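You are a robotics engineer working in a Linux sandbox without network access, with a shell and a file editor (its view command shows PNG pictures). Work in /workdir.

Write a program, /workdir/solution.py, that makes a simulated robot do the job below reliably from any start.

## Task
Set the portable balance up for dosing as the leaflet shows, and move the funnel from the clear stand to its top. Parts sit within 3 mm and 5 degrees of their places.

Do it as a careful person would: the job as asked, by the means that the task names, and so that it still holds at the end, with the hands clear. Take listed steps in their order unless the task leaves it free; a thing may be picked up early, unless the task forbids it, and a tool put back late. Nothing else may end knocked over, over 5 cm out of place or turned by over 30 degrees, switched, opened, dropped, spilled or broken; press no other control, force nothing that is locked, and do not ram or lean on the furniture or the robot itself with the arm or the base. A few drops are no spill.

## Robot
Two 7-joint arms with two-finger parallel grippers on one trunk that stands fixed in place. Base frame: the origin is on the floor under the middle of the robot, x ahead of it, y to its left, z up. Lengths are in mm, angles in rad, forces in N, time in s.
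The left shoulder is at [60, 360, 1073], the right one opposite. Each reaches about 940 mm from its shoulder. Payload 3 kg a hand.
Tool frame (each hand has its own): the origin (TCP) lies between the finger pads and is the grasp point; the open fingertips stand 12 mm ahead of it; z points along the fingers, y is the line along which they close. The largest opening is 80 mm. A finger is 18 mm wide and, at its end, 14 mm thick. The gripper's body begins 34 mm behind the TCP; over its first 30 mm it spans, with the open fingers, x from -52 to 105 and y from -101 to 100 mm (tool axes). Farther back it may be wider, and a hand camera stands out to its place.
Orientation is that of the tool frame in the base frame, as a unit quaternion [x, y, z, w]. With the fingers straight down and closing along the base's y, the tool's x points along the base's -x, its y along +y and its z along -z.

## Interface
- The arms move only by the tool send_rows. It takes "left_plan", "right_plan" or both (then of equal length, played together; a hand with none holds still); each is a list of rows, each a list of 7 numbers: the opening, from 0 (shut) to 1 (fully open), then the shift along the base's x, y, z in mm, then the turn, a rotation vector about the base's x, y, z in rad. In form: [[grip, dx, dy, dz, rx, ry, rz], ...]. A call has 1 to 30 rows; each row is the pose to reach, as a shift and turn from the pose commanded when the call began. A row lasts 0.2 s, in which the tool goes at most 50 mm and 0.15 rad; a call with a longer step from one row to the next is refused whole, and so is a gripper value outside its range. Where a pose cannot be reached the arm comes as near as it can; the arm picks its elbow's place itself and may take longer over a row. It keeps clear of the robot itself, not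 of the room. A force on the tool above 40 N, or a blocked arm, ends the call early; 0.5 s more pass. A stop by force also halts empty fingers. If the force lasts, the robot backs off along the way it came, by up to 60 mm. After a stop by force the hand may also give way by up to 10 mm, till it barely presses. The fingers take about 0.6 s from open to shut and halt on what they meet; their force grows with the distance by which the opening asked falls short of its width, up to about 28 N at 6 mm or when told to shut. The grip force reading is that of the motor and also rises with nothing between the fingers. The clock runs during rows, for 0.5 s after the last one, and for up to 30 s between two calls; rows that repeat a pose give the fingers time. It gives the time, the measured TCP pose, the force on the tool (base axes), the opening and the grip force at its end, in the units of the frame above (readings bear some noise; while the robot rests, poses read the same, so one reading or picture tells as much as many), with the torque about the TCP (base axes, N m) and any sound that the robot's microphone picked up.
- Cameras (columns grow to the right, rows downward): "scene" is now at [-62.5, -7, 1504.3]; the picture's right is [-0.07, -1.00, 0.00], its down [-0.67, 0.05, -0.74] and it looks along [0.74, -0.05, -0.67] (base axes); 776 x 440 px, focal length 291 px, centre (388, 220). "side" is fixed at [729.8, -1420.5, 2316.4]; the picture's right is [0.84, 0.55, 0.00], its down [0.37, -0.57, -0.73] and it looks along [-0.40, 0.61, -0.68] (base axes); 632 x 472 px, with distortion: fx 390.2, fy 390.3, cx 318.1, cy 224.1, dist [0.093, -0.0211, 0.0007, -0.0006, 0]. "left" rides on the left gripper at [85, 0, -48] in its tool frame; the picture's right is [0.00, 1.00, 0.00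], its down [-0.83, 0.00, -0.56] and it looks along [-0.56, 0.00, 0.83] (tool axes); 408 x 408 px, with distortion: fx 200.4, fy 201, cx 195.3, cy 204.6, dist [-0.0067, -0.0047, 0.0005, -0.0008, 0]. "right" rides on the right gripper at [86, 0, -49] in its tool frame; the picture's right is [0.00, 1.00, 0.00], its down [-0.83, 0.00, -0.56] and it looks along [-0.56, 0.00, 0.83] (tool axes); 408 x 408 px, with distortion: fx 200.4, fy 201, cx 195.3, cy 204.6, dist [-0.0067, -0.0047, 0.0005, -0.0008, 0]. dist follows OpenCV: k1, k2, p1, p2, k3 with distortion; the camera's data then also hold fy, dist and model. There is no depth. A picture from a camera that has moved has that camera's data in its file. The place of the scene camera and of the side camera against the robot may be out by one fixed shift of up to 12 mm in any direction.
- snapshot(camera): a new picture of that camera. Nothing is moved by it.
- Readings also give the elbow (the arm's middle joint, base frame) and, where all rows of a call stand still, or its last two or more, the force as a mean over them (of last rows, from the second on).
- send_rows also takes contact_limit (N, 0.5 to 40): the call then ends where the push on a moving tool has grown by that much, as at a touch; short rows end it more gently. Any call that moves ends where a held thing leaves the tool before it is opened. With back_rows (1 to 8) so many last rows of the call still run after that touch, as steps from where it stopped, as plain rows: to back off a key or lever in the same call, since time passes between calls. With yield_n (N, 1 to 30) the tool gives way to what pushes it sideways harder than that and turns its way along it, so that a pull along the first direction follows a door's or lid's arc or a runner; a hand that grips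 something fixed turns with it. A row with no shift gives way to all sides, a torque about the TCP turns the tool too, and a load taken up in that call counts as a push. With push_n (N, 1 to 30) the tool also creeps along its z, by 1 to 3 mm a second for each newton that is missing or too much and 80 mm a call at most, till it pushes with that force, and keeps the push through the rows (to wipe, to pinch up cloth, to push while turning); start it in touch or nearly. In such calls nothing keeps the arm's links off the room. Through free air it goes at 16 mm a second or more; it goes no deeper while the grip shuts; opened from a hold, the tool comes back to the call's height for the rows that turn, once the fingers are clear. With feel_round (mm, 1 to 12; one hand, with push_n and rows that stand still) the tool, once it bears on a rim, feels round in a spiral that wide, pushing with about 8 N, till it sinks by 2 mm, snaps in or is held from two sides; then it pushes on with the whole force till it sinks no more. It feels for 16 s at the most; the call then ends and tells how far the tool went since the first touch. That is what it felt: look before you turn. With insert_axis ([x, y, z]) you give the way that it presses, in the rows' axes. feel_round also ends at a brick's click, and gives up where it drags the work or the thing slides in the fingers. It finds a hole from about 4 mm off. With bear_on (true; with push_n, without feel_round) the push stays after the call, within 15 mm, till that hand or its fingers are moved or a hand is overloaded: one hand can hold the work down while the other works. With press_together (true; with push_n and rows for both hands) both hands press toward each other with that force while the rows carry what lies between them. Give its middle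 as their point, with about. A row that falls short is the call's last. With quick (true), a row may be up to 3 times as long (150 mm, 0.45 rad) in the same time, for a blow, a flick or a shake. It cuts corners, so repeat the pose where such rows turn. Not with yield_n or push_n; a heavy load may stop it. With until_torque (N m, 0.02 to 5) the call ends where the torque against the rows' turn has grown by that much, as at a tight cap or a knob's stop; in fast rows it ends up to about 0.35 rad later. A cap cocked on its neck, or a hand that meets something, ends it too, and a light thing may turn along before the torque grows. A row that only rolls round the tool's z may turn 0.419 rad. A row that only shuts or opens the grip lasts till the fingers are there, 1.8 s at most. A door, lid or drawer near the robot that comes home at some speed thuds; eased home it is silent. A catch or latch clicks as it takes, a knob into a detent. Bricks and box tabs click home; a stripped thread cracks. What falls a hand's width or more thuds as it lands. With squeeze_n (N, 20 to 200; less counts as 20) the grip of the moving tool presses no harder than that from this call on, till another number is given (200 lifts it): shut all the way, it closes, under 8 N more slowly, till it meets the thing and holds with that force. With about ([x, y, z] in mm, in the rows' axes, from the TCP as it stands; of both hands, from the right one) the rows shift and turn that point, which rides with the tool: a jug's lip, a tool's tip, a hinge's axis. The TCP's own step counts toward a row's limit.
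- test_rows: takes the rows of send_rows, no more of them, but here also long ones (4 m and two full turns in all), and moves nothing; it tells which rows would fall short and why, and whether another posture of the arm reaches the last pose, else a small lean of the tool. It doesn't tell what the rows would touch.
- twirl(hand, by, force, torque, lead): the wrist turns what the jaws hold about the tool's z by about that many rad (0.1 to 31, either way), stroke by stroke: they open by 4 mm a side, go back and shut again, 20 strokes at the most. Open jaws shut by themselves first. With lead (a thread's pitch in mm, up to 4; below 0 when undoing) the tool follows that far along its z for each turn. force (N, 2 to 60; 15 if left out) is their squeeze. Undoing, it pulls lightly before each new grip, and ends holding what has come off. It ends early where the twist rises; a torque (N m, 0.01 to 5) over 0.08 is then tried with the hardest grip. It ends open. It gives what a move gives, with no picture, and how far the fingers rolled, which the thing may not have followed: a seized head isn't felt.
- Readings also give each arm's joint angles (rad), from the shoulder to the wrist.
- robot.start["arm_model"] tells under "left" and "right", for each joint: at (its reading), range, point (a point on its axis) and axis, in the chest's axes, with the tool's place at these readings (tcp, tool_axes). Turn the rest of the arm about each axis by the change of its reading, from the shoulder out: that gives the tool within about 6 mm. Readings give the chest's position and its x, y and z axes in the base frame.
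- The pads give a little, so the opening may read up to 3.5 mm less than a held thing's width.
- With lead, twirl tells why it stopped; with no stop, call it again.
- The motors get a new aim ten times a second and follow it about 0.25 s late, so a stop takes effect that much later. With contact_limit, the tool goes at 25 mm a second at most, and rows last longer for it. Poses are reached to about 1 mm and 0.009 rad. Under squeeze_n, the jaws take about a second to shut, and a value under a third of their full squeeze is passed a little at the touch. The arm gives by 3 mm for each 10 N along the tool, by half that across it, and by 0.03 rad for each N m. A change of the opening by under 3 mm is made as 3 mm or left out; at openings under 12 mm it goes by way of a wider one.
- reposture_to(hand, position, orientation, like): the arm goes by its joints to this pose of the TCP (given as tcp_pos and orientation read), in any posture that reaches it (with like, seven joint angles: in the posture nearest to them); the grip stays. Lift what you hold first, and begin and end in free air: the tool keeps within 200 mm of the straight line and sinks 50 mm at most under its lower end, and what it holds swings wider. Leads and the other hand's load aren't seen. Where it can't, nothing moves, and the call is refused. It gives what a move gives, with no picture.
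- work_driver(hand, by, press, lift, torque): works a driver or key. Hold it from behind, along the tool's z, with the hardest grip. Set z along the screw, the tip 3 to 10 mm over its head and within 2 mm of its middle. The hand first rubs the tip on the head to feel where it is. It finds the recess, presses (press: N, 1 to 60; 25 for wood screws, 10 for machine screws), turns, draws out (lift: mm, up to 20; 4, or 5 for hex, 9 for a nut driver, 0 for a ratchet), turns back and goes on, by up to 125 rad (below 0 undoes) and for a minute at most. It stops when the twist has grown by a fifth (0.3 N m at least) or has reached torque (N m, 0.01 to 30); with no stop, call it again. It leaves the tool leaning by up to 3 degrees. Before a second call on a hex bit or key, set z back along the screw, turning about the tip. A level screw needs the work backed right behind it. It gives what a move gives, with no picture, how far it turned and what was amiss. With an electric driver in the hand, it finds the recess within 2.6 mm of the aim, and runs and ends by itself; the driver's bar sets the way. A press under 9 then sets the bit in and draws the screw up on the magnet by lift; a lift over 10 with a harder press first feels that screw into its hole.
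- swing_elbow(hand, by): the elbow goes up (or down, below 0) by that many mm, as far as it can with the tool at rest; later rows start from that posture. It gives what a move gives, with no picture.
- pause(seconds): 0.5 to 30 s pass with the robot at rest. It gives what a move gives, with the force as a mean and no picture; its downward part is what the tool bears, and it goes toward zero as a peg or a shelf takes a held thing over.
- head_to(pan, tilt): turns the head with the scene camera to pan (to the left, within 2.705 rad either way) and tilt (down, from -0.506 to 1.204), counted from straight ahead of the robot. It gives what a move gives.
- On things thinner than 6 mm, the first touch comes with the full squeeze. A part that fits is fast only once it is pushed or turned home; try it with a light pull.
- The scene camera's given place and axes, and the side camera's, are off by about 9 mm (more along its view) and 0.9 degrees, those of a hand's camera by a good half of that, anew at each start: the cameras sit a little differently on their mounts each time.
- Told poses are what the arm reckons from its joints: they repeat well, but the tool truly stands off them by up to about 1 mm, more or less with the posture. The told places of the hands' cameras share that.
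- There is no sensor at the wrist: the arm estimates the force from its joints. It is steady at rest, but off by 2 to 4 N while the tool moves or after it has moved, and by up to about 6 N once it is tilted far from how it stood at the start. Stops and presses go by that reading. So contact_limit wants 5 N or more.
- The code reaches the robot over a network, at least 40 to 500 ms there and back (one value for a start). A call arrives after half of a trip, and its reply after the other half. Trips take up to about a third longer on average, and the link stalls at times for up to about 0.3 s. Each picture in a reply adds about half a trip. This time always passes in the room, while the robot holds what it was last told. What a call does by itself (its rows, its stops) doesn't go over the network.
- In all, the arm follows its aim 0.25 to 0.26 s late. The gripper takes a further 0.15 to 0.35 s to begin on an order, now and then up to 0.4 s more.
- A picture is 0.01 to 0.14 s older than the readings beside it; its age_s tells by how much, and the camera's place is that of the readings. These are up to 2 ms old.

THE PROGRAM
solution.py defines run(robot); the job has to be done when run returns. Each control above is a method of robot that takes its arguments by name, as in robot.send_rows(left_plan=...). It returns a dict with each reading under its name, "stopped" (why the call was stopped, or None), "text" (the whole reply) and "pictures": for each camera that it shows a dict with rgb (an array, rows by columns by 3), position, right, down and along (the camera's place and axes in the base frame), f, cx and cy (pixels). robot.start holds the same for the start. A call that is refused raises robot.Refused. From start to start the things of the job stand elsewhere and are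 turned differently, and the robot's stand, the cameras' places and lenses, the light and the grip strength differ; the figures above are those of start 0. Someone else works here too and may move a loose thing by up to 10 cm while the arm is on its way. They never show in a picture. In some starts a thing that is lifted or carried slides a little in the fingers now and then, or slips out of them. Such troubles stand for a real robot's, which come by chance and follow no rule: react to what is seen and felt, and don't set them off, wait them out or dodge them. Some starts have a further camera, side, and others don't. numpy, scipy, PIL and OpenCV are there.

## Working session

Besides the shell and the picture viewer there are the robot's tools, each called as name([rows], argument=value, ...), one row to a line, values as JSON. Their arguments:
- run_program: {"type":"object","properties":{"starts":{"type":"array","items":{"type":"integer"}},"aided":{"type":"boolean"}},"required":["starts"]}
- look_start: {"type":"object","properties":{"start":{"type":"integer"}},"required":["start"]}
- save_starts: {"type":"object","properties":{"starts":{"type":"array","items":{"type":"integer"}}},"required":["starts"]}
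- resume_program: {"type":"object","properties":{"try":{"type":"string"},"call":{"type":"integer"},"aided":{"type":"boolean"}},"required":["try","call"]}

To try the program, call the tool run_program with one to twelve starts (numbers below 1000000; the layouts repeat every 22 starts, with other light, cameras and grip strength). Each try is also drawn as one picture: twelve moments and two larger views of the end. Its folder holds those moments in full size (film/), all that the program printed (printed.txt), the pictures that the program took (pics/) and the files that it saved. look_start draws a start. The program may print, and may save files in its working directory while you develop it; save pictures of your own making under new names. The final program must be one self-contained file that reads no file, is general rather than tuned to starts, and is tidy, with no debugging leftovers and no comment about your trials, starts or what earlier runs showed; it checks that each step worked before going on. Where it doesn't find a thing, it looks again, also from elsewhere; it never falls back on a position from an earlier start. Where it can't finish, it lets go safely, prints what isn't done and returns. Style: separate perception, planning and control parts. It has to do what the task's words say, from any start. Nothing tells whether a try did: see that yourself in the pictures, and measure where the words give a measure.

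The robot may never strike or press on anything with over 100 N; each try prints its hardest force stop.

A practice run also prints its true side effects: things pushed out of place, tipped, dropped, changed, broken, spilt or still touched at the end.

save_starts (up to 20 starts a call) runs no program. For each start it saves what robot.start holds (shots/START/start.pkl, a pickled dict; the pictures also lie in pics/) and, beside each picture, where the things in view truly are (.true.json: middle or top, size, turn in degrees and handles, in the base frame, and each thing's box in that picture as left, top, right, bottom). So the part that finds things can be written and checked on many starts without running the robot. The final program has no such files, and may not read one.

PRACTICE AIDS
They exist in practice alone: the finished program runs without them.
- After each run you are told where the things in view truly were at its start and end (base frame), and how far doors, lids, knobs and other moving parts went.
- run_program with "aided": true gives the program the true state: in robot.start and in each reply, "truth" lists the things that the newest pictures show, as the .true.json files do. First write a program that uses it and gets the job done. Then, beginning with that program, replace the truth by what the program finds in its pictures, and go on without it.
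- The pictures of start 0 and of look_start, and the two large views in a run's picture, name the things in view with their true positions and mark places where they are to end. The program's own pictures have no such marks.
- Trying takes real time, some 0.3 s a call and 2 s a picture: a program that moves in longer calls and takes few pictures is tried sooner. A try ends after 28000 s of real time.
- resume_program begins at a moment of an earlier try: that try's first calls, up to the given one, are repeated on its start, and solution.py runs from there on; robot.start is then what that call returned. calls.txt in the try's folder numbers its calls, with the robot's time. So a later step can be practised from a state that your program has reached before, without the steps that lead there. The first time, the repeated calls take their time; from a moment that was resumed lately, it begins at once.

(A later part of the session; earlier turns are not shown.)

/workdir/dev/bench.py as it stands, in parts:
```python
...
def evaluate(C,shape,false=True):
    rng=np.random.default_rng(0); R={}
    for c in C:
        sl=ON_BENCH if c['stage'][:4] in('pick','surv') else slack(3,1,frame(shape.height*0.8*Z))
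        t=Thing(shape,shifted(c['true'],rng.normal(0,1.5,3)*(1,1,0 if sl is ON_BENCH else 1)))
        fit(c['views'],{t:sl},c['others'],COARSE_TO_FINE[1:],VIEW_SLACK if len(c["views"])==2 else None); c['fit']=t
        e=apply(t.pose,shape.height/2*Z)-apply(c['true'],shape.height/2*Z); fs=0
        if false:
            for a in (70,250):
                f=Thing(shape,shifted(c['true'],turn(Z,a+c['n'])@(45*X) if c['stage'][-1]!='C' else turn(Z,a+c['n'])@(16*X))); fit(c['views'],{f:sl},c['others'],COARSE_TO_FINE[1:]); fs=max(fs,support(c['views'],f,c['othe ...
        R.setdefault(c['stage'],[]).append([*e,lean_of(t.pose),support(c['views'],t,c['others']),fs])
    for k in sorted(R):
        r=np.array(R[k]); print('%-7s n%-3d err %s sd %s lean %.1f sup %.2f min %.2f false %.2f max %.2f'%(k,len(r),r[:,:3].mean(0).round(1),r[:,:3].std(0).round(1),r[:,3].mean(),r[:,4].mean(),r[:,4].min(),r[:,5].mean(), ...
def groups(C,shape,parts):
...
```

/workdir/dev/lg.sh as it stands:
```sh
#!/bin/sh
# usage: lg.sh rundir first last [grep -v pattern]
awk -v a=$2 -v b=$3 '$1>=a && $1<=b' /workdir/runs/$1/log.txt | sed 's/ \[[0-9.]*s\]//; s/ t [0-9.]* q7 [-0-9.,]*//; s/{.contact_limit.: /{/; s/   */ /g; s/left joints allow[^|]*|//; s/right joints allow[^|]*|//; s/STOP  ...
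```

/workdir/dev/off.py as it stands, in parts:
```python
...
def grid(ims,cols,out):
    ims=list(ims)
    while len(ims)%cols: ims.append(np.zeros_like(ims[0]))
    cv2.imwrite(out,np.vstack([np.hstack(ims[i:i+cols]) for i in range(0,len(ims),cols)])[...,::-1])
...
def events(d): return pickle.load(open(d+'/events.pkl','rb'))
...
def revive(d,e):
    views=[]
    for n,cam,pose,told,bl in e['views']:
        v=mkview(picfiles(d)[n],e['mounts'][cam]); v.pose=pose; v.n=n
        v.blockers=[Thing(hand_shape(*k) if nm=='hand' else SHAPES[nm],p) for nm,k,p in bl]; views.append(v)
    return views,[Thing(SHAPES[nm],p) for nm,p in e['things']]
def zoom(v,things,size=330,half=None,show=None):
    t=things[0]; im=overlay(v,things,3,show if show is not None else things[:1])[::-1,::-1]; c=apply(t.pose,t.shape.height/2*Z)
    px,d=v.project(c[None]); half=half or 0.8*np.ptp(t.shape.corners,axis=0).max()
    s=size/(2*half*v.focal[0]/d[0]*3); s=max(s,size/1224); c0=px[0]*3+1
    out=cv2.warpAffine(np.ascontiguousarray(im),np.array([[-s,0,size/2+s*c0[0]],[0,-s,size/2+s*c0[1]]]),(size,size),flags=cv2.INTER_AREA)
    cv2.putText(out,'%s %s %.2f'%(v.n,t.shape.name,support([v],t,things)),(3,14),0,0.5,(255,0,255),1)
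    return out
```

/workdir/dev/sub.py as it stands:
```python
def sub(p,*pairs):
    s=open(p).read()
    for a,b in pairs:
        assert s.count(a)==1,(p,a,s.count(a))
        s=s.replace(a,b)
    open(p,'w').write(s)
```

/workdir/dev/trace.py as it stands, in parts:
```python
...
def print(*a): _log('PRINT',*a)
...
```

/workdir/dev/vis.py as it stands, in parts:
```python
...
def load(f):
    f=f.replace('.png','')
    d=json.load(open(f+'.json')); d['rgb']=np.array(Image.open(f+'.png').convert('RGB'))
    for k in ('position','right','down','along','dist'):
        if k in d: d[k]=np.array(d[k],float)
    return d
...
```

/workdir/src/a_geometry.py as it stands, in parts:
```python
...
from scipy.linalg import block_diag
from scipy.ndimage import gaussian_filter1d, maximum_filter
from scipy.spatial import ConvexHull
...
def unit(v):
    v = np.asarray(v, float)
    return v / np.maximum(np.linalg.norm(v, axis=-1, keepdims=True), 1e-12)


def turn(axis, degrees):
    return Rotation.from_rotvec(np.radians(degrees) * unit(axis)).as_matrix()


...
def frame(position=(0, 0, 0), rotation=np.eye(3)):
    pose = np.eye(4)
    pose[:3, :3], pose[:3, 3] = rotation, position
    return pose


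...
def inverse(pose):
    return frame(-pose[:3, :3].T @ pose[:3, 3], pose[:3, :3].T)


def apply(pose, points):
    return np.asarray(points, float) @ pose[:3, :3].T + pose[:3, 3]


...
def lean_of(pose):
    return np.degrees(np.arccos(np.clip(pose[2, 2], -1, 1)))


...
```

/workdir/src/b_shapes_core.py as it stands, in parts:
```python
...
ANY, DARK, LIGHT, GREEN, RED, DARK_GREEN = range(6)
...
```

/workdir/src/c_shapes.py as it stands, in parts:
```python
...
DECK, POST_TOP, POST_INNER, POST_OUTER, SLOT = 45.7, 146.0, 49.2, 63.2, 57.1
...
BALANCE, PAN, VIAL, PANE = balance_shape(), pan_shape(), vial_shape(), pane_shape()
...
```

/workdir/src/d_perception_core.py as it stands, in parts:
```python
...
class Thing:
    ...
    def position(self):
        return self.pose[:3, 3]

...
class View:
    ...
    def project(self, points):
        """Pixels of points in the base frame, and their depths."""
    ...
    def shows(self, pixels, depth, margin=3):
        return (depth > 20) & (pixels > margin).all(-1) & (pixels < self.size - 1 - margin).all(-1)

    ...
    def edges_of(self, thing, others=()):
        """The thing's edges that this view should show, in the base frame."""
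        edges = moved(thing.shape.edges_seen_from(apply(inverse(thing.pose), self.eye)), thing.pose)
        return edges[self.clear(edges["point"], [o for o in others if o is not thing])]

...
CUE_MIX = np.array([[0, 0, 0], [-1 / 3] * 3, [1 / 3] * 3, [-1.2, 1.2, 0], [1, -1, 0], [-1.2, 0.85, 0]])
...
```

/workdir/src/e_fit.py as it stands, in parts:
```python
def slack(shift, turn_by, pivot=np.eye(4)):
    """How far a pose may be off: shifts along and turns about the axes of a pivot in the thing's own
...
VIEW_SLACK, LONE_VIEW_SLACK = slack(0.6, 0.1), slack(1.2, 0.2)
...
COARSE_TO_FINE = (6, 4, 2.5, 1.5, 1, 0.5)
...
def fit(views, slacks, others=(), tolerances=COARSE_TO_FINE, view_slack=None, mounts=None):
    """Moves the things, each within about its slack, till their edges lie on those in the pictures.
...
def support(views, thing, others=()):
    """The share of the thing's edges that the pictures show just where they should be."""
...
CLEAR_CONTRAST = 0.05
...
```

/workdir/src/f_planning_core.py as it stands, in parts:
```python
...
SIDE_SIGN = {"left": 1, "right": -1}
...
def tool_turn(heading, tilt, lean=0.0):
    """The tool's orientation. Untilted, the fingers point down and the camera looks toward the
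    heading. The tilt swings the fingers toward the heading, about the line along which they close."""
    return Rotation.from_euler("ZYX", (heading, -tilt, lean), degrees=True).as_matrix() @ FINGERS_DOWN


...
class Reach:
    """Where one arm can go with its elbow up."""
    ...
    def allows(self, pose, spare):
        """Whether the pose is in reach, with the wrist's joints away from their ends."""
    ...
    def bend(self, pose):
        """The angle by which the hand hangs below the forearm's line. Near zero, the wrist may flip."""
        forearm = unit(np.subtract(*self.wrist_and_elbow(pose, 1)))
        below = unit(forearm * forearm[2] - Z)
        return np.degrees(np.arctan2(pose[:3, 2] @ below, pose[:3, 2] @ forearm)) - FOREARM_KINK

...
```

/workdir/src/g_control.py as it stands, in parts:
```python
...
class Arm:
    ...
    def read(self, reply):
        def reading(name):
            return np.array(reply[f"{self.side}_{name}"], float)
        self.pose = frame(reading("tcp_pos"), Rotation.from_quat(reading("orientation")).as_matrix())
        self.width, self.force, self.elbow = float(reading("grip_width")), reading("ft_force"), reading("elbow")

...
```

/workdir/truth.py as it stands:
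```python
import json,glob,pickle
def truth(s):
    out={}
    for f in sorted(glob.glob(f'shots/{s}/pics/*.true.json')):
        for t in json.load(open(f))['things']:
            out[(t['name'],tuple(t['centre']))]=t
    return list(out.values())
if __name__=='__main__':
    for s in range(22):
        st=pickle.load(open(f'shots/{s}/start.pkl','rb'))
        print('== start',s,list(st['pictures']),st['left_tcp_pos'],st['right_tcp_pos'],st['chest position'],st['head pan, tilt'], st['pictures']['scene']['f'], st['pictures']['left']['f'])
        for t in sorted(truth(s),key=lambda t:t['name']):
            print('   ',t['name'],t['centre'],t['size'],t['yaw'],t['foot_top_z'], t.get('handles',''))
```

View /workdir/start0/pics/000_scene.png

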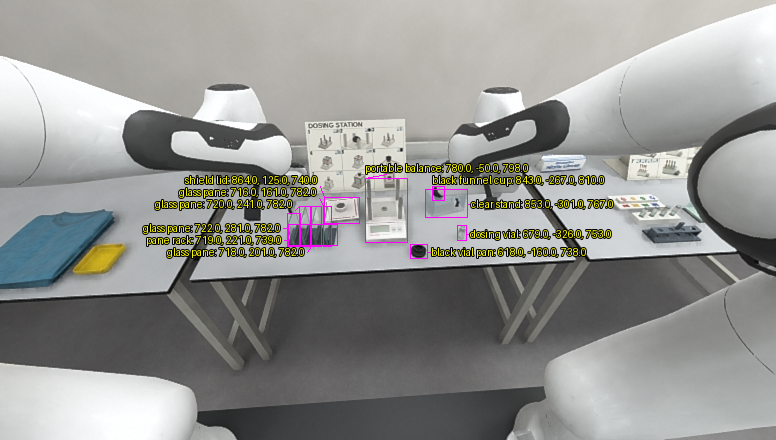

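```bash
cd /workdir; dev/lg.sh 037_start4 185 200 'rows' | head -40; echo; dev/lg.sh 037_start3 0 400 'rows' | grep -n 'INJECT\|FELL\|TROUBLE\|seek' | head -30
```

```text
186 is_seen rack True (669.0 213.2 723.4 y-1.3 l0.0) 0.86 err [ 2. 2.2 -1.6] yaw -91.0 tilt 0
186 is_seen pane True (670.4 273.2 731.4 y-1.4 l0.1) 0.77 err [ 1.4 2.2 -1.6] yaw -1.0 tilt 0
191 TEXT  heard: thud
191 ODD [('glass pane', [691.0, 166.0, 755.0], 6.0, 90)]
192 ODD [('glass pane', [691.0, 166.0, 754.0], 6.0, 90)]
192 INJECT ('pane', 3) D 204 [707.4 176.1 981.1]
192 TROUBLE the pane slipped out of the fingers
192 PRINT Trying again, as the pane slipped out of the fingers.
193 ODD [('glass pane', [691.0, 166.0, 754.0], 6.0, 90)]
194 ODD [('glass pane', [691.0, 166.0, 754.0], 6.0, 90)]
195 ODD [('glass pane', [691.0, 166.0, 754.0], 6.0, 90)]
195 FELL pane [691.0, 166.0, 754.0] in rack [ 23.1 -46.7 30.6] yaw 7 tilt 90 z [753.0, 756.0] others []
196 ODD [('glass pane', [691.0, 166.0, 754.0], 6.0, 90)]
196 is_seen balance True (781.2 -22.6 723.4 y16.4 l0.0) 0.86 0.68 err [ 1.4 1.9 -1.6] yaw -74.0 tilt 0
196 seek balance True (781.2 -22.6 723.4 y16.4 l0.0)
197 ODD [('glass pane', [691.0, 166.0, 754.0], 6.0, 90)]
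197 is_seen rack True (947.3 -30.1 723.4 y106.6 l0.0) 0.45 err [ 280.3 -242.1 -1.6] yaw -92.0 tilt 0
197 seek rack True (947.3 -30.1 723.4 y106.6 l0.0)
197 is_seen pane True (890.2 -48.7 731.4 y106.6 l0.1) 0.58 err [ 55.3 -40.7 -39.6] yaw -74.0 tilt 0
197 seek pane True (890.2 -48.7 731.4 y106.6 l0.1)
197 plan_step NONE
197 TROUBLE STUCK the pane or its place is out of reach
197 PRINT Stopped, as the pane or its place is out of reach.
198 ODD [('glass pane', [691.0, 166.0, 754.0], 6.0, 90)]
199 ODD [('glass pane', [691.0, 166.0, 754.0], 6.0, 90)]

13:40 seek balance True (809.6 -51.9 726.8 y-0.2 l0.0)
15:40 seek rack True (631.2 176.4 726.8 y4.4 l0.0)
17:40 seek lid True (834.8 221.8 726.8 y37.1 l0.0)
19:40 seek pan True (714.3 -260.3 726.8 y0.0 l0.0)
21:40 seek cup True (857.1 -308.4 790.8 y0.0 l0.0)
23:40 seek funnel True (819.5 -367.6 750.8 y-0.0 l0.0)
25:40 seek vial True (659.4 -343.5 726.8 y0.0 l0.0)
91:186 INJECT ('pane', 3) D 78 [626.6 234.6 944.7]
92:186 TROUBLE the pane slipped out of the fingers
95:190 seek balance True (778.0 -27.6 726.8 y15.1 l0.0)
97:191 seek rack True (631.1 174.3 726.8 y4.0 l0.0)
99:191 seek pane True (626.8 234.1 734.8 y4.0 l0.1)
185:320 TROUBLE the pane would not go in
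189:333 seek balance True (778.1 -27.5 726.8 y15.0 l0.0)
191:334 seek rack True (631.1 173.8 726.8 y3.7 l0.0)
193:334 seek pane True (627.1 233.6 734.8 y3.7 l0.2)
```

```bash
cd /workdir; for d in runs/037_start* runs/036_start40; do echo $d; grep 'INJECT\|FELL' $d/log.txt | cut -c1-220; done
```

```text
runs/037_start0
141 INJECT ('pane', 2) D 289 [716.2  55.8 983.5]
144 FELL pane [661.0, 80.0, 726.0] in rack [ -51.3 -145.9    0.6] yaw -35 tilt 90 z [725.0, 728.0] others [60]
runs/037_start1
111 INJECT ('pane', 1) D 267 [735.5  42.2 988.8]
114 FELL pane [750.0, 64.0, 762.0] in rack [  19.7 -123.    36.4] yaw -5 tilt 42 z [725.0, 799.0] others [-60, 60]
runs/037_start10
81 INJECT ('pane', 0) D 207 [695.8 185.1 988. ]
84 FELL pane [564.0, 300.0, 726.0] in rack [  92.4 -125.9    0.3] yaw 79 tilt 90 z [725.0, 728.0] others [-20, 20, 60]
runs/037_start12
179 INJECT ('pane', 3) D 67 [726.2 113.2 921.7]
182 FELL pane [697.0, 93.0, 782.0] in rack [47.3 60.5 57.9] yaw 0 tilt 10 z [725.0, 840.0] others []
runs/037_start13
117 INJECT ('pane', 1) D 176 [684.8 188.2 989.4]
120 FELL pane [665.0, 206.0, 782.0] in rack [18.6 12.  56.2] yaw 2 tilt 10 z [733.0, 830.0] others [20, 60]
runs/037_start2
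77 INJECT ('pane', 0) D 128 [695.2  92.2 989.9]
80 FELL pane [703.0, 56.0, 787.0] in rack [  1.6 -93.3  61.7] yaw 0 tilt 45 z [751.0, 822.0] others [-20, 20, 60]
runs/037_start3
186 INJECT ('pane', 3) D 78 [626.6 234.6 944.7]
runs/037_start4
192 INJECT ('pane', 3) D 204 [707.4 176.1 981.1]
195 FELL pane [691.0, 166.0, 754.0] in rack [ 23.1 -46.7  30.6] yaw 7 tilt 90 z [753.0, 756.0] others []
runs/037_start5
119 INJECT ('pane', 1) D 250 [727.2  34.7 988.3]
runs/037_start6
81 INJECT ('pane', 0) D 285 [738.5 164.  988.9]
84 FELL pane [917.0, 177.0, 742.0] in rack [-178.2  159.    16.9] yaw -8 tilt 109 z [725.0, 760.0] others [-20, 20, 60]
194 INJECT ('pane', 1) D 175 [723.5 118.1 988.3]
197 FELL pane [917.0, 177.0, 742.0] in rack [ 178.4 -159.7   16.9] yaw -7 tilt 109 z [725.0, 760.0] others [20, 60]
197 FELL pane [647.0, 78.0, 726.0] in rack [-109.  -147.9    0.9] yaw -2 tilt 90 z [725.0, 728.0] others [20, 60]
runs/037_start8
runs/037_start9
151 INJECT ('pane', 2) D 112 [669.3 183.3 986.9]
203 INJECT ('pane', 3) D 121 [669.1 182.7 986.1]
206 FELL pane [603.0, 191.0, 779.0] in rack [-68.5  21.3  50.7] yaw 0 tilt 6 z [725.0, 834.0] others []
runs/036_start40
```

```bash
cd /workdir; for d in runs/0[2-3]*_start*; do [ -f $d/log.txt ] || continue; grep -q INJECT $d/log.txt && [ $d != runs/037_start8 ] && continue; n=$(grep 'TROUBLE the .* slipped' $d/log.txt | head -3 | cut -d' ' -f1); for k in $n; do echo "$d $(grep "^$k TROUBLE" $d/log.txt)"; W=200 dev/lg.sh ${d#runs/} $((k-1)) $k | grep 'rows\|TEXT' ; done; done 2>&1 | cut -c1-190 | head -90
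```

```text
runs/020_start2 54 TROUBLE the pan slipped out of the fingers
53 rows r 10 [ 0. 0. 141.8] g0 -> [ 731.9 -240.8 925.6] f [ 0. 2.1 -0.6] w 33.0
54 rows r 9 [ 43.8 209.9 0.2] g0 -> [ 752.3 -147.2 925.6] f [ 0.1 -0.9 0.1] w 0.0 STOP 4 (right hand): the held thing left the tool; the commanded pose is now the measured one
54 TEXT  heard: thud | stopped in row 4 (right hand): the held thing left the tool; the commanded pose is now the measured one
runs/024_start6 78 TROUBLE the pan slipped out of the fingers
77 rows r 9 [ 0. 0. 30.] g0 {12.0} -> [ 667.5 -182.3 783.1] f [ 0.8 -0.2 -0.2] w 33.0
78 rows r 10 [ 0. 0. 143.] g0 -> [ 667.3 -182.3 901.3] f [ 1.5 -0.1 0.5] w 0.0 STOP 8 (right hand): the held thing left the tool; the commanded pose is now the measured one
78 TEXT  heard: thud | stopped in row 8 (right hand): the held thing left the tool; the commanded pose is now the measured one
runs/025_start14 321 TROUBLE the pane slipped out of the fingers
320 rows l 3 [0. 0. 0.] g0 -> [693.1 210.2 827.6] f [-0.1 0.8 0.3] w 2.8
321 rows l 9 [ 0. 0. 30.] g0 {12.0} -> [693.1 209.6 854. ] f [-0.7 0.4 -0.9] w 0.0 STOP 8 (left hand): the held thing left the tool; the commanded pose is now the measured one
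321 TEXT  stopped in row 8 (left hand): the held thing left the tool; the commanded pose is now the measured one
runs/025_start18 245 TROUBLE the pane slipped out of the fingers
244 rows l 9 [ 0. 0. 30.] g0 {12.0} -> [649.6 122.5 856.9] f [ 0.3 -0.1 0.7] w 2.5
245 rows l 9 [ 0. 0. 133.4] g0 -> [649.6 123.5 907.1] f [ 0.8 -0.5 0.6] w 0.0 STOP 4 (left hand): the held thing left the tool; the commanded pose is now the measured one
245 TEXT  stopped in row 4 (left hand): the held thing left the tool; the commanded pose is now the measured one
runs/026_start6 134 TROUBLE the lid slipped out of the fingers
133 rows l 9 [ 0. 0. 30.] g0 {12.0} -> [893.7 242.6 785.1] f [-0.7 -1.2 -3.2] w 49.6
134 rows l 10 [ 0. 0. 141.6] g0 -> [894.1 243.2 848. ] f [-0.5 -2.1 -1.2] w 0.0 STOP 5 (left hand): the held thing left the tool; the commanded pose is now the measured one
134 TEXT  stopped in row 5 (left hand): the held thing left the tool; the commanded pose is now the measured one
runs/027_start0 120 TROUBLE the pane slipped out of the fingers
119 rows l 3 [0. 0. 0.] g0 -> [721.8 283.6 826.4] f [-0.1 -0.2 0.7] w 2.9
120 rows l 9 [ 0. 0. 30.] g0 {12.0} -> [721.7 283.3 853.5] f [-1.1 -1. -1.2] w 0.0 STOP 8 (left hand): the held thing left the tool; the commanded pose is now the measured one
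120 TEXT  stopped in row 8 (left hand): the held thing left the tool; the commanded pose is now the measured one
runs/027_start0 121 TROUBLE the pane slipped out of the fingers
120 rows l 9 [ 0. 0. 30.] g0 {12.0} -> [721.7 283.3 853.5] f [-1.1 -1. -1.2] w 0.0 STOP 8 (left hand): the held thing left the tool; the commanded pose is now the measured one
120 TEXT  stopped in row 8 (left hand): the held thing left the tool; the commanded pose is now the measured one
121 rows l 4 [ 0. 0. 20.] g0 -> [721.9 283.4 873.5] f [-0.2 -0.5 0.1] w 0.0
runs/028_start18 332 TROUBLE the lid slipped out of the fingers
331 rows l 9 [ 0. 0. 30.] g0 {12.0} -> [910.7 204.4 787.1] f [0.1 0.7 2.1] w 48.0
332 rows l 10 [ 0. 0. 141.8] g0 -> [910.7 204.6 849.1] f [ 0.3 -0.1 3.2] w 0.0 STOP 5 (left hand): the held thing left the tool; the commanded pose is now the measured one
332 TEXT  stopped in row 5 (left hand): the held thing left the tool; the commanded pose is now the measured one
runs/028_start18 353 TROUBLE the lid slipped out of the fingers
352 rows l 3 [0. 0. 0.] g0 -> [912.8 202.9 757.1] f [0.6 1.1 4.8] w 48.0
353 rows l 9 [ 0. 0. 30.] g0 {12.0} -> [912.7 203.1 786.7] f [1.7 0.9 2.5] w 8.2 STOP 9 (left hand): the held thing left the tool; the commanded pose is now the measured one
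353 TEXT  stopped in row 9 (left hand): the held thing left the tool; the commanded pose is now the measured one
runs/032_start11 303 TROUBLE the lid slipped out of the fingers
302 rows l 3 [0. 0. 0.] g0 -> [907.3 227.5 756.2] f [-1.1 2. -2.6] w 48.2
303 rows l 9 [ 0. 0. 30.] g0 {12.0} -> [907.5 227.5 782. ] f [ 0.4 1. -3.6] w 38.1 STOP 7 (left hand): the held thing left the tool; the commanded pose is now the measured one
303 TEXT  stopped in row 7 (left hand): the held thing left the tool; the commanded pose is now the measured one
runs/035_start24 338 TROUBLE the lid slipped out of the fingers
337 rows l 3 [0. 0. 0.] g0 -> [907.5 226.4 754.4] f [-3.7 -3.1 -0.4] w 48.1
338 rows l 9 [ 0. 0. 30.] g0 {12.0} -> [907.9 226.5 784.3] f [-1.2 -3.6 -0.1] w 38.2 STOP 9 (left hand): the held thing left the tool; the commanded pose is now the measured one
338 TEXT  stopped in row 9 (left hand): the held thing left the tool; the commanded pose is now the measured one
runs/036_start40 240 TROUBLE the pane slipped out of the fingers
239 rows l 9 [ 0. 0. 30.] g0 {12.0} -> [651.2 123.4 845.1] f [ 0. -1.9 -0.9] w 2.7
240 rows l 9 [ 0. 0. 138.7] g0 -> [651.3 123.3 895.8] f [-0.2 -0.4 0.7] w 0.0 STOP 4 (left hand): the held thing left the tool; the commanded pose is now the measured one
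240 TEXT  stopped in row 4 (left hand): the held thing left the tool; the commanded pose is now the measured one
runs/037_start8 75 TROUBLE the pane slipped out of the fingers
74 rows l 9 [ 0. 0. 30.] g0 {12.0} -> [694.6 140.1 848.9] f [ 0.2 1.1 -0.1] w 2.7
75 rows l 9 [ 0. 0. 139.4] g0 -> [694.2 139.5 920.1] f [ 0.2 -1.6 -1.2] w 0.0 STOP 5 (left hand): the held thing left the tool; the commanded pose is now the measured one
75 TEXT  stopped in row 5 (left hand): the held thing left the tool; the commanded pose is now the measured one
```

```bash
cd /workdir; cat dev/ev.py; cat > dev/t_fallen0.py <<'E'
exec(open('/workdir/dev/off.py').read())
import re
def case(d):
    log=open(d+'/log.txt').read().split('\n')
    n0=[int(l.split()[0]) for l in log if 'slipped out' in l and 'TROUBLE' in l][-1]
    odd=[l for l in log if ' ODD ' in l]
    ev=[e for e in events(d) if e['n']>n0 and len(e['views'])>=6 and e['views'][0][1]=='left']
    return n0,odd[-1] if odd else None,ev
if __name__=='__main__':
    ims=[]
    for d in sorted(glob.glob('runs/037_start*'))+['runs/036_start40']:
        n0,odd,ev=case(d); print(d,n0,odd,[(e['n'],e['things'][0][0]) for e in ev])
E
python3 dev/t_fallen0.py
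```

```text
"""usage: ev.py rundir n[:shape] ...  -> v/a.png"""
exec(open('/workdir/dev/off.py').read())
ims=[]
for a in sys.argv[1:]:
    if '/' in a: d=a; EV=events(d); continue
    n,*nm=a.split(':')
    es=[e for e in EV if e['n']==int(n) and (not nm or e['things'][0][0]==nm[0])]
    views,things=revive(d,es[0]); ims+=[zoom(v,things) for v in views[:4]]
grid(ims,min(4,len(ims)),'/workdir/v/a.png')
runs/037_start0 141 222 ODD [('glass pane', [661.0, 80.0, 726.0], -38.0, 90)] [(168, 'rack'), (168, 'pane')]
runs/037_start1 111 192 ODD [('glass pane', [750.0, 64.0, 762.0], 10.0, 42)] [(138, 'rack'), (138, 'pane')]
runs/037_start10 81 162 ODD [('glass pane', [564.0, 300.0, 726.0], -92.0, 90)] [(108, 'rack'), (108, 'pane')]
runs/037_start12 179 370 ODD [('glass pane', [685.0, 54.0, 765.0], 11.0, 48)] [(316, 'rack'), (316, 'pane')]
runs/037_start13 117 198 ODD [('glass pane', [665.0, 206.0, 782.0], 6.0, 10)] [(144, 'rack'), (144, 'pane')]
runs/037_start2 77 205 ODD [('glass pane', [703.0, 56.0, 787.0], -14.0, 45)] [(151, 'rack'), (151, 'pane')]
runs/037_start3 186 None []
runs/037_start4 192 203 ODD [('glass pane', [691.0, 166.0, 754.0], 6.0, 90)] []
runs/037_start5 119 None [(146, 'rack'), (146, 'pane')]
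runs/037_start6 194 275 ODD [('glass pane', [917.0, 177.0, 742.0], -165.0, 109), ('glass pane', [647.0, 78.0, 726.0], 20.0, 90)] [(221, 'rack'), (221, 'pane')]
runs/037_start8 75 156 ODD [('glass pane', [717.0, 96.0, 741.0], 31.0, 108)] [(102, 'rack'), (102, 'pane')]
runs/037_start9 203 None [(230, 'rack'), (230, 'pane')]
runs/036_start40 240 263 ODD [('glass pane', [669.0, 167.0, 754.0], -23.0, 90)] []
```

```bash
cd /workdir; cat > dev/t_f1.py <<'E'
__name__='x'; exec(open('/workdir/dev/t_fallen0.py').read())
ims=[]
for d in ['runs/037_start0','runs/037_start1','runs/037_start8','runs/037_start10']:
    n0,odd,ev=case(d); views,things=revive(d,ev[0]); c=np.array(eval(odd.split('ODD')[1])[-1][1])
    for v in views[:6:2]+views[5:6]:
        px,dep=v.project(c[None]); s=260/(200*v.focal[0]/dep[0])
        ims.append(cv2.warpAffine(v.raw,np.array([[-s,0,130+s*px[0,0]],[0,-s,130+s*px[0,1]]]),(260,260),flags=cv2.INTER_CUBIC))
grid(ims,4,'v/a.png')
E
python3 dev/t_f1.py
```

```text
(no output)
```

View /workdir/v/a.png

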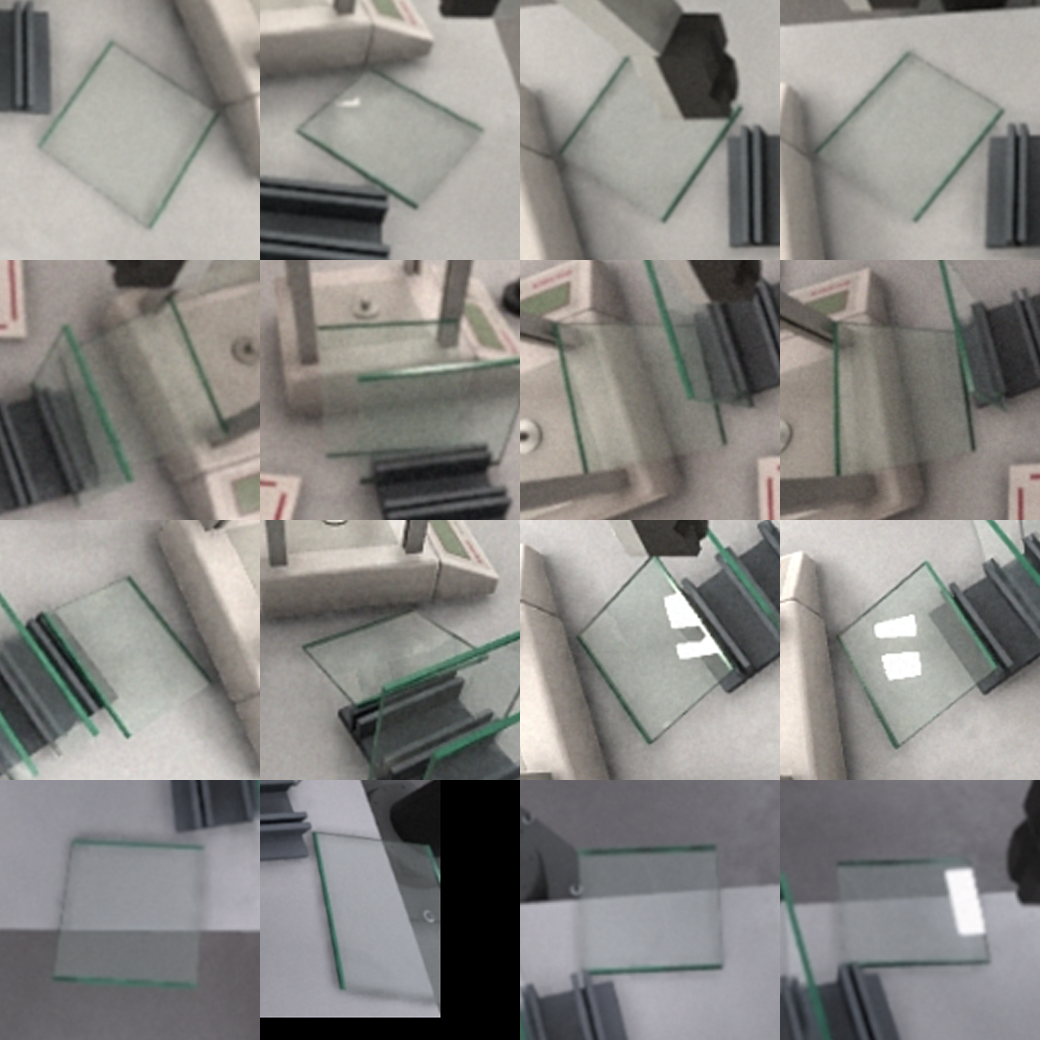

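```bash
cd /workdir; grep plan_step runs/036_start40/log.txt | cut -c1-200 | tail -4; grep plan_step runs/037_start8/log.txt | cut -c1-200; for s in 3 9 12 2 13; do echo $s; grep 'plan_step\|INJECT' runs/037_start$s/log.txt | cut -c1-140 | grep -B1 INJECT; done; cat runs/03[56]_start*/log.txt | grep 'plan_step the [a-z]* pane' | awk '{print $4, $12,$13}' | sed 's/\[ /[/' | awk '{gsub(/[\[\]]/,"",$2); print $1, int(($2<0?-$2:$2)/12+0.5)*12}' | sort | uniq -c; ls runs/037_start8/film | head -20
```

```text
192 plan_step the front pane in its slots left cost 1.6 grasp [-0.6  0.  80.4] pick [-22.1  10.    0. ] spare 198 place [-74.9  10.    0. ] spare 57 whole True [1.0s]
224 plan_step the left pane in its slots left cost 0.3 grasp [-0.6  0.  80.4] pick [-23.6  10.    0. ] spare 201 place [15.2 10.   0. ] spare 55 whole True [0.2s]
246 plan_step the left pane in its slots right cost 2.4 grasp [ 0.9  0.  80.9] pick [-75.  -15.    0.1] spare 34 place [195.2 -15.    0. ] spare 53 whole True [0.9s]
257 plan_step NONE [2.2s]
62 plan_step the back pane in its slots left cost 5.9 grasp [-14.    0.   86.2] pick [32.3 35.  -0. ] spare 189 place [-75.2  35.   -0. ] spare 23 whole True [1.7s]
3
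169 plan_step the left pane in its slots left cost 0.2 grasp [-0.6  0.  80.4] pick [ 4.2 10.   0. ] spare 256 place [15.2 10.   0. ] spare 5
186 INJECT ('pane', 3) D 78 [626.6 234.6 944.7]
9
134 plan_step the front pane in its slots left cost 1.6 grasp [-0.6  0.  80.4] pick [-6. 10.  0.] spare 203 place [-74.6  10.    0. ] spare 
151 INJECT ('pane', 2) D 112 [669.3 183.3 986.9]
--
186 plan_step the left pane in its slots left cost 0.2 grasp [-0.6  0.  80.4] pick [-6.  10.   0.3] spare 202 place [15.4 10.  -0. ] spare 5
203 INJECT ('pane', 3) D 121 [669.1 182.7 986.1]
12
165 plan_step the left pane in its slots left cost 0.5 grasp [-12.3   0.   79.7] pick [33.6  5.   0. ] spare 105 place [16.4  5.   0. ] spar
179 INJECT ('pane', 3) D 67 [726.2 113.2 921.7]
2
62 plan_step the back pane in its slots left cost 5.9 grasp [-14.    0.   86.2] pick [-13.8  35.    0. ] spare 202 place [-74.8  35.   -0. ]
77 INJECT ('pane', 0) D 128 [695.2  92.2 989.9]
13
98 plan_step the right pane in its slots left cost 5.3 grasp [-14.    0.   86.2] pick [ 4.4 35.   0. ] spare 268 place [15.9 35.   0. ] spar
117 INJECT ('pane', 1) D 176 [684.8 188.2 989.4]
     22 back 0
     22 front 0
     23 left 0
     22 right 0
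00_0s.png
01_21s.png
02_34s.png
03_75s.png
04_87s.png
05_108s.png
06_122s.png
07_146s.png
08_167s.png
09_204s.png
10_230s.png
11_259s.png
```

```bash
cd /workdir; cat > dev/t_edge.py <<'E'
exec(open('/workdir/dev/off.py').read())
for side in('left','right'):
    r=Reach(side,(60,360*SIDE_SIGN[side],1073))
    for y in range(0,601,100):
        out=[]
        for lean in (20,30,40):
            for h in (90,-90):
                for tilt in (-20,0,20):
                    p=frame((548,y,730),turn(Y,-lean)@tool_turn(h,tilt))
                    if r.allows(p,10): out.append('L%d h%d t%d b%.0f'%(lean,h,tilt,r.bend(p)))
        print(side,y,' | '.join(o for o in out if 'L30' in o))
E
python3 dev/t_edge.py; python3 - <<'E'
import sys; sys.path[:0]=['/workdir']
from truth import truth
import numpy as np
for s in range(22):
    d={t['name']:t for t in truth(s)}
    print(s,*['%s %s %s'%(k.split()[-1],np.array(d[k]['centre'][:2],int),int(d[k]['yaw'])) for k in ('pane rack','shield lid')])
print(d.keys())
E
```

```text
left 0 L30 h-90 t-20 b15 | L30 h-90 t0 b-11 | L30 h-90 t20 b-29
left 100 L30 h-90 t-20 b0 | L30 h-90 t0 b-22 | L30 h-90 t20 b-36
left 200 L30 h-90 t-20 b-14 | L30 h-90 t0 b-30
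left 300 L30 h90 t-20 b-36 | L30 h90 t0 b-36 | L30 h-90 t-20 b-26 | L30 h-90 t0 b-36 | L30 h-90 t20 b-36
left 400 L30 h90 t-20 b-29 | L30 h90 t0 b-36 | L30 h-90 t-20 b-35 | L30 h-90 t0 b-36 | L30 h-90 t20 b-29
left 500 L30 h90 t-20 b-17 | L30 h90 t0 b-32 | L30 h-90 t0 b-32 | L30 h-90 t20 b-17
left 600 L30 h90 t-20 b-3 | L30 h90 t0 b-23 | L30 h-90 t0 b-23 | L30 h-90 t20 b-3
right 0 L30 h90 t-20 b15 | L30 h90 t0 b-11 | L30 h90 t20 b-29
right 100 L30 h90 t-20 b30 | L30 h90 t0 b1
right 200 L30 h90 t-20 b48 | L30 h90 t0 b15 | L30 h90 t20 b-9
right 300 L30 h90 t0 b35 | L30 h90 t20 b6
right 400 
right 500 
right 600 
0 rack [719 221] -93 lid [864 125] -85
1 rack [700 180] -75 lid [879 203] -91
2 rack [723 147] -104 lid [909 225] -84
3 rack [631 177] -85 lid [834 223] -53
4 rack [667 209] -91 lid [839 243] -109
5 rack [661 150] -112 lid [892 211] -116
6 rack [691 254] -68 lid [899 240] -81
7 rack [631 136] -89 lid [816 132] -89
8 rack [674 196] -58 lid [926 174] -100
9 rack [670 164] -96 lid [897 212] -86
10 rack [675 191] -81 lid [885 179] -84
11 rack [701 181] -88 lid [930 207] -85
12 rack [701 165] -56 lid [885 212] -73
13 rack [684 220] -86 lid [869 219] -73
14 rack [686 194] -117 lid [905 189] -114
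15 rack [658 177] -56 lid [903 233] -95
16 rack [653 142] -114 lid [821 170] -94
17 rack [685 132] -83 lid [907 208] -104
18 rack [676 179] -113 lid [914 205] -119
19 rack [708 148] -77 lid [888 242] -105
20 rack [645 155] -94 lid [801 125] -86
21 rack [706 234] -75 lid [932 215] -99
dict_keys(['black vial pan', 'dosing vial', 'glass pane', 'shield lid', 'black funnel cup', 'powder funnel', 'pane rack', 'clear stand', 'portable balance'])
```

```bash
cd /workdir; cat dev/x_far.py | head -30; tail -3 runs/037_start0/calls.txt | cut -c1-200; python3 - <<'E'
import pickle
s=pickle.load(open('/workdir/shots/0/start.pkl','rb')); print(list(s.keys()))
e=pickle.load(open('/workdir/runs/037_start0/events.pkl','rb'))
print([(x['n'],x['things'][0][0]) for x in e][-12:]); print([n for n,p in e[-1]['things']])
E
grep -c . runs/037_start0/calls.txt; grep -n 'snapshot' runs/037_start0/calls.txt | tail -22 | cut -c1-60 | tr '\n' ';'
```

```text
_fill=Job.fill
def _f(self,seat):
    global plan_drag
    if seat.part is LID:
        pd=plan_drag
        def away(reach,lid,obs):
            s=np.array([48,8,0]); p,_=pd(reach,Thing(LID,shifted(lid.pose,s)),obs); return shifted(p,-s),s
        plan_drag=away; _log('AWAY'); self.draw_nearer(self.scene.waiting[LID][0]); plan_drag=pd
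    _fill(self,seat)
Job.fill=_f
220 361.8 s send_rows
221 361.9 s test_rows
222 363.0 s send_rows
['stopped', 'text', 'time', 'left_tcp_pos', 'left_orientation', 'left_ft_force', 'left_torque', 'left_grip_width', 'left_finger_force', 'left_joint angles', 'left_elbow', 'right_tcp_pos', 'right_orientation', 'right_ft_force', 'right_torque', 'right_grip_width', 'right_finger_force', 'right_joint angles', 'right_elbow', 'chest position', 'chest axes', 'head pan, tilt', 'pictures', 'arm_model']
[(135, 'pane'), (145, 'balance'), (146, 'rack'), (146, 'pane'), (168, 'rack'), (168, 'pane'), (188, 'rack'), (188, 'pane'), (202, 'rack'), (202, 'pane'), (216, 'rack'), (216, 'pane')]
['pane', 'balance', 'rack', 'lid', 'pan', 'cup', 'funnel', 'vial', 'pane', 'pane', 'pane', 'stand']
222
145:145 248.5 s snapshot;146:146 251.9 s snapshot;151:151 259.5 s snapshot;154:154 262.0 s snapshot;157:157 264.7 s snapshot;160:160 267.6 s snapshot;163:163 270.4 s snapshot;166:166 272.3 s snapshot;171:171 287.4 s snapshot;174:174 289.9 s snapshot;177:177 292.6 s snapshot;180:180 295.7 s snapshot;183:183 298.6 s snapshot;186:186 300.5 s snapshot;191:191 317.9 s snapshot;194:194 324.0 s snapshot;197:197 326.2 s snapshot;200:200 328.3 s snapshot;205:205 341.9 s snapshot;208:208 348.0 s snapshot;211:211 350.1 s snapshot;214:214 352.3 s snapshot;
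```

```bash
cd /workdir; cp -r src dev/src_bak_037; cat >> src/e_fit.py <<'E'


VOXEL = 4.0
PANE_MIDDLE = frame(PANE.height / 2 * Z)
LONG_EDGE = np.linspace(-51, 51, 22)


def green_volume(views, grid):
    """How plainly the views show a thin green line at each point of the grid."""
    total, count = 0.0, 1.0
    for view in views:
        green = cv2.GaussianBlur(view.rgb @ CUE_MIX[GREEN].astype(np.float32), (0, 0), 0.7)
        lines = cv2.dilate(cv2.morphologyEx(green, cv2.MORPH_TOPHAT, np.ones((9, 9))), np.ones((3, 3)))
        pixels, depth = view.project(grid)
        columns, rows = np.moveaxis(pixels.round().astype(int).clip(0, view.size - 1), -1, 0)
        shown, contrast = view.shows(pixels, depth), lines[rows, columns]
        total, count = total + shown * contrast / (contrast + 2 * CLEAR_CONTRAST), count + shown
    return total / count


def search_tumbled(views, bench, area, other_panes):
    """The likeliest pose of a pane that may lie in any way: one of its long, green edges is sought
    first, and then the other one all round it."""
    axes = [np.arange(low, high, VOXEL) for low, high in (*area, (bench - VOXEL, bench + POST_TOP + 20))]
    grid = np.stack(np.meshgrid(*axes, indexing="ij"), axis=-1)
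    volume = green_volume(views, grid)
    for other in other_panes:
        x, y, z = np.abs(np.moveaxis(apply(inverse(other.pose @ PANE_MIDDLE), grid), -1, 0))
        volume[(x < 60) & (np.hypot(y, z - 48) < 10)] *= 0.4

    def plainness(middles, directions):
        points = middles[..., None, :] + LONG_EDGE[:, None] * directions[..., None, :]
        return map_coordinates(volume, np.moveaxis((points - grid[0, 0, 0]) / VOXEL, -1, 0), order=1).mean(axis=-1)

    chance = np.random.default_rng(0)
    a, b = chance.choice(grid[volume >= np.sort(volume, axis=None)[-1000]], (2, 30000))
    directions = unit(b - a + 1e-3)
    middles = a + directions * chance.uniform(-45, 45, (len(a), 1))
    scores = plainness(middles, directions)
    best = np.argsort(-scores)[:150]
    middles, directions, scores = middles[best, None], directions[best, None], scores[best, None]
    level, angles = unit(np.cross(Z, directions)), np.radians(np.arange(0, 360, 2))[:, None]
    ups = level * np.cos(angles) + np.cross(directions, level) * np.sin(angles)
    scores = scores + plainness(middles + (PANE.height - 2) * ups, directions)
    i, j = np.unravel_index(scores.argmax(), scores.shape)
    return frame(middles[i, 0] - ups[i, j], np.c_[directions[i, 0], np.cross(ups[i, j], directions[i, 0]), ups[i, j]])
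E
sed -i 's/from scipy.ndimage import gaussian_filter1d, maximum_filter/from scipy.ndimage import gaussian_filter1d, map_coordinates, maximum_filter/' src/a_geometry.py
cat > dev/t_f2.py <<'E'
__name__='x'; exec(open('/workdir/dev/t_fallen0.py').read())
ims=[]
for d in sorted(glob.glob('runs/037_start*')):
    n0,odd,ev=case(d)
    if not ev: continue
    views,things=revive(d,ev[1]); bench=ev[1]['bench']; others=things[1:]; panes=[t for t in others if t.shape is PANE]
    t0=time.time(); y=things[0].position[1]
    pose=search_tumbled(views,bench,((480,1040),(y-300,y+300)),panes); t1=time.time()
    t=Thing(PANE,pose); fit(views,{t:slack(4,3,PANE_MIDDLE)},others,COARSE_TO_FINE[1:],VIEW_SLACK)
    c=(t.pose@PANE_MIDDLE)[:3,3]
    print(d[5:],'%.1fs'%(t1-t0),(pose@PANE_MIDDLE)[:3,3].round(),c.round(1),'lean %.0f'%lean_of(t.pose),'sup %.2f'%support(views,t,others),'low %.1f'%(apply(t.pose,PANE.corners)[:,2].min()-bench),odd and odd.split('pane')[-1])
    v=max(views,key=lambda v:len(v.edges_of(t,others))); ims.append(zoom(v,[t]+others,260,half=120))
grid(ims,4,'v/a.png')
E
OMP_NUM_THREADS=1 python3 dev/t_f2.py
```

```text
037_start0 1.9s [716. 292. 770.] [721.9 283.9 781.7] lean 179 sup 0.79 low 7.1 ', [661.0, 80.0, 726.0], -38.0, 90)]
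037_start1 2.2s [726.  69. 804.] [726.5  73.1 813.6] lean 107 sup 0.44 low 71.3 ', [750.0, 64.0, 762.0], 10.0, 42)]
037_start10 2.5s [564. 299. 726.] [564.7 299.4 727.7] lean 90 sup 0.64 low 0.3 ', [564.0, 300.0, 726.0], -92.0, 90)]
037_start12 2.5s [704. -18. 822.] [698.  -23.1 815.8] lean 58 sup 0.25 low 27.6 ', [685.0, 54.0, 765.0], 11.0, 48)]
037_start13 2.7s [680. 171. 803.] [686.3 167.  793.7] lean 143 sup 0.42 low 27.0 ', [665.0, 206.0, 782.0], 6.0, 10)]
037_start2 2.5s [719. 126. 786.] [718.4 130.  797.3] lean 130 sup 0.51 low 38.3 ', [703.0, 56.0, 787.0], -14.0, 45)]
037_start5 2.0s [663. 108. 805.] [658.6 108.1 800.4] lean 157 sup 0.44 low 20.5 None
037_start6 2.1s [917. 179. 742.] [917.9 179.  742.7] lean 109 sup 0.77 low -0.3 ', [647.0, 78.0, 726.0], 20.0, 90)]
037_start8 2.1s [669. 171. 790.] [669.5 174.3 800.4] lean 53 sup 0.40 low 44.5 ', [717.0, 96.0, 741.0], 31.0, 108)]
037_start9 2.1s [607. 184. 784.] [602.4 190.4 781.7] lean 174 sup 0.75 low -1.3 None
```

View /workdir/v/a.png

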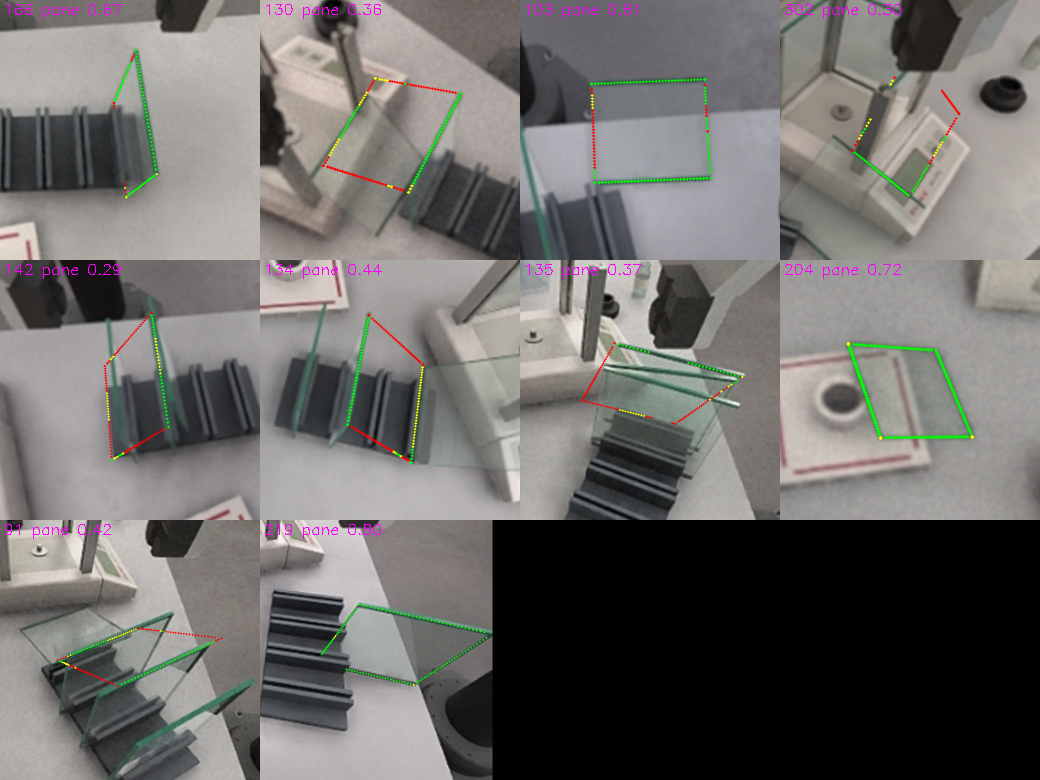

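```bash
cd /workdir; python3 - <<'E'
exec(open('dev/sub.py').read())
sub('src/e_fit.py',
('''def green_volume(views, grid):
    """How plainly the views show a thin green line at each point of the grid."""
    total, count = 0.0, 1.0
    for view in views:
''','''def green_volume(views, grid, other_panes):
    """How plainly the views show a thin green line at each point of the grid, apart from the other panes'."""
    total, count = 0.0, 1.0
    for view in views:
        unclaimed = np.ones(view.rgb.shape[:2], np.float32)
        for other in other_panes:
            outline, _ = view.project(apply(other.pose, PANE_OUTLINE))
            cv2.polylines(unclaimed, [outline.round().astype(np.int32)], True, 0, 7)
'''),
("shown, contrast = view.shows(pixels, depth), lines[rows, columns]","shown, contrast = view.shows(pixels, depth) * unclaimed[rows, columns], lines[rows, columns]"),
('''    volume = green_volume(views, grid)
    for other in other_panes:
        x, y, z = np.abs(np.moveaxis(apply(inverse(other.pose @ PANE_MIDDLE), grid), -1, 0))
        volume[(x < 60) & (np.hypot(y, z - 48) < 10)] *= 0.4
''','''    volume = green_volume(views, grid, other_panes)
'''),
("LONG_EDGE = np","PANE_OUTLINE = ((-53, 0, 1), (53, 0, 1), (53, 0, 97), (-53, 0, 97))\nLONG_EDGE = np"))
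sub('dev/t_f2.py',("others=things[1:]; panes","e0=[e for e in events(d) if e['n']<n0 and e['things'][0][0]=='pane'][-1]; others=[Thing(SHAPES[nm],p) for nm,p in e0['things'][1:]]; panes"))
E
OMP_NUM_THREADS=1 python3 dev/t_f2.py
```

```text
037_start0 2.7s [662.  78. 725.] [661.5  81.1 727.2] lean 89 sup 0.63 low -0.7 ', [661.0, 80.0, 726.0], -38.0, 90)]
037_start1 1.6s [756.   2. 760.] [756.9   1.5 759.8] lean 142 sup 0.84 low -5.7 ', [750.0, 64.0, 762.0], 10.0, 42)]
037_start10 1.3s [564. 299. 726.] [564.7 299.5 727.7] lean 90 sup 0.64 low 0.3 ', [564.0, 300.0, 726.0], -92.0, 90)]
037_start12 1.6s [687.  60. 770.] [681.6  60.  769.7] lean 130 sup 0.32 low -2.0 ', [685.0, 54.0, 765.0], 11.0, 48)]
037_start13 2.8s [670. 189. 795.] [676.9 190.1 782.3] lean 97 sup 0.41 low -1.7 ', [665.0, 206.0, 782.0], 6.0, 10)]
037_start2 2.4s [703.  54. 786.] [702.8  55.1 787. ] lean 135 sup 0.65 low 25.8 ', [703.0, 56.0, 787.0], -14.0, 45)]
037_start5 1.2s [628.  97. 787.] [626.   97.3 787. ] lean 146 sup 0.40 low 8.3 None
037_start6 1.2s [915. 179. 745.] [917.7 179.  742.9] lean 109 sup 0.77 low -0.1 ', [647.0, 78.0, 726.0], 20.0, 90)]
037_start8 1.5s [721.  98. 740.] [718.2  98.6 742.8] lean 107 sup 0.61 low 1.6 ', [717.0, 96.0, 741.0], 31.0, 108)]
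037_start9 1.2s [606. 183. 781.] [602.  190.4 781.4] lean 174 sup 0.75 low -1.4 None
```

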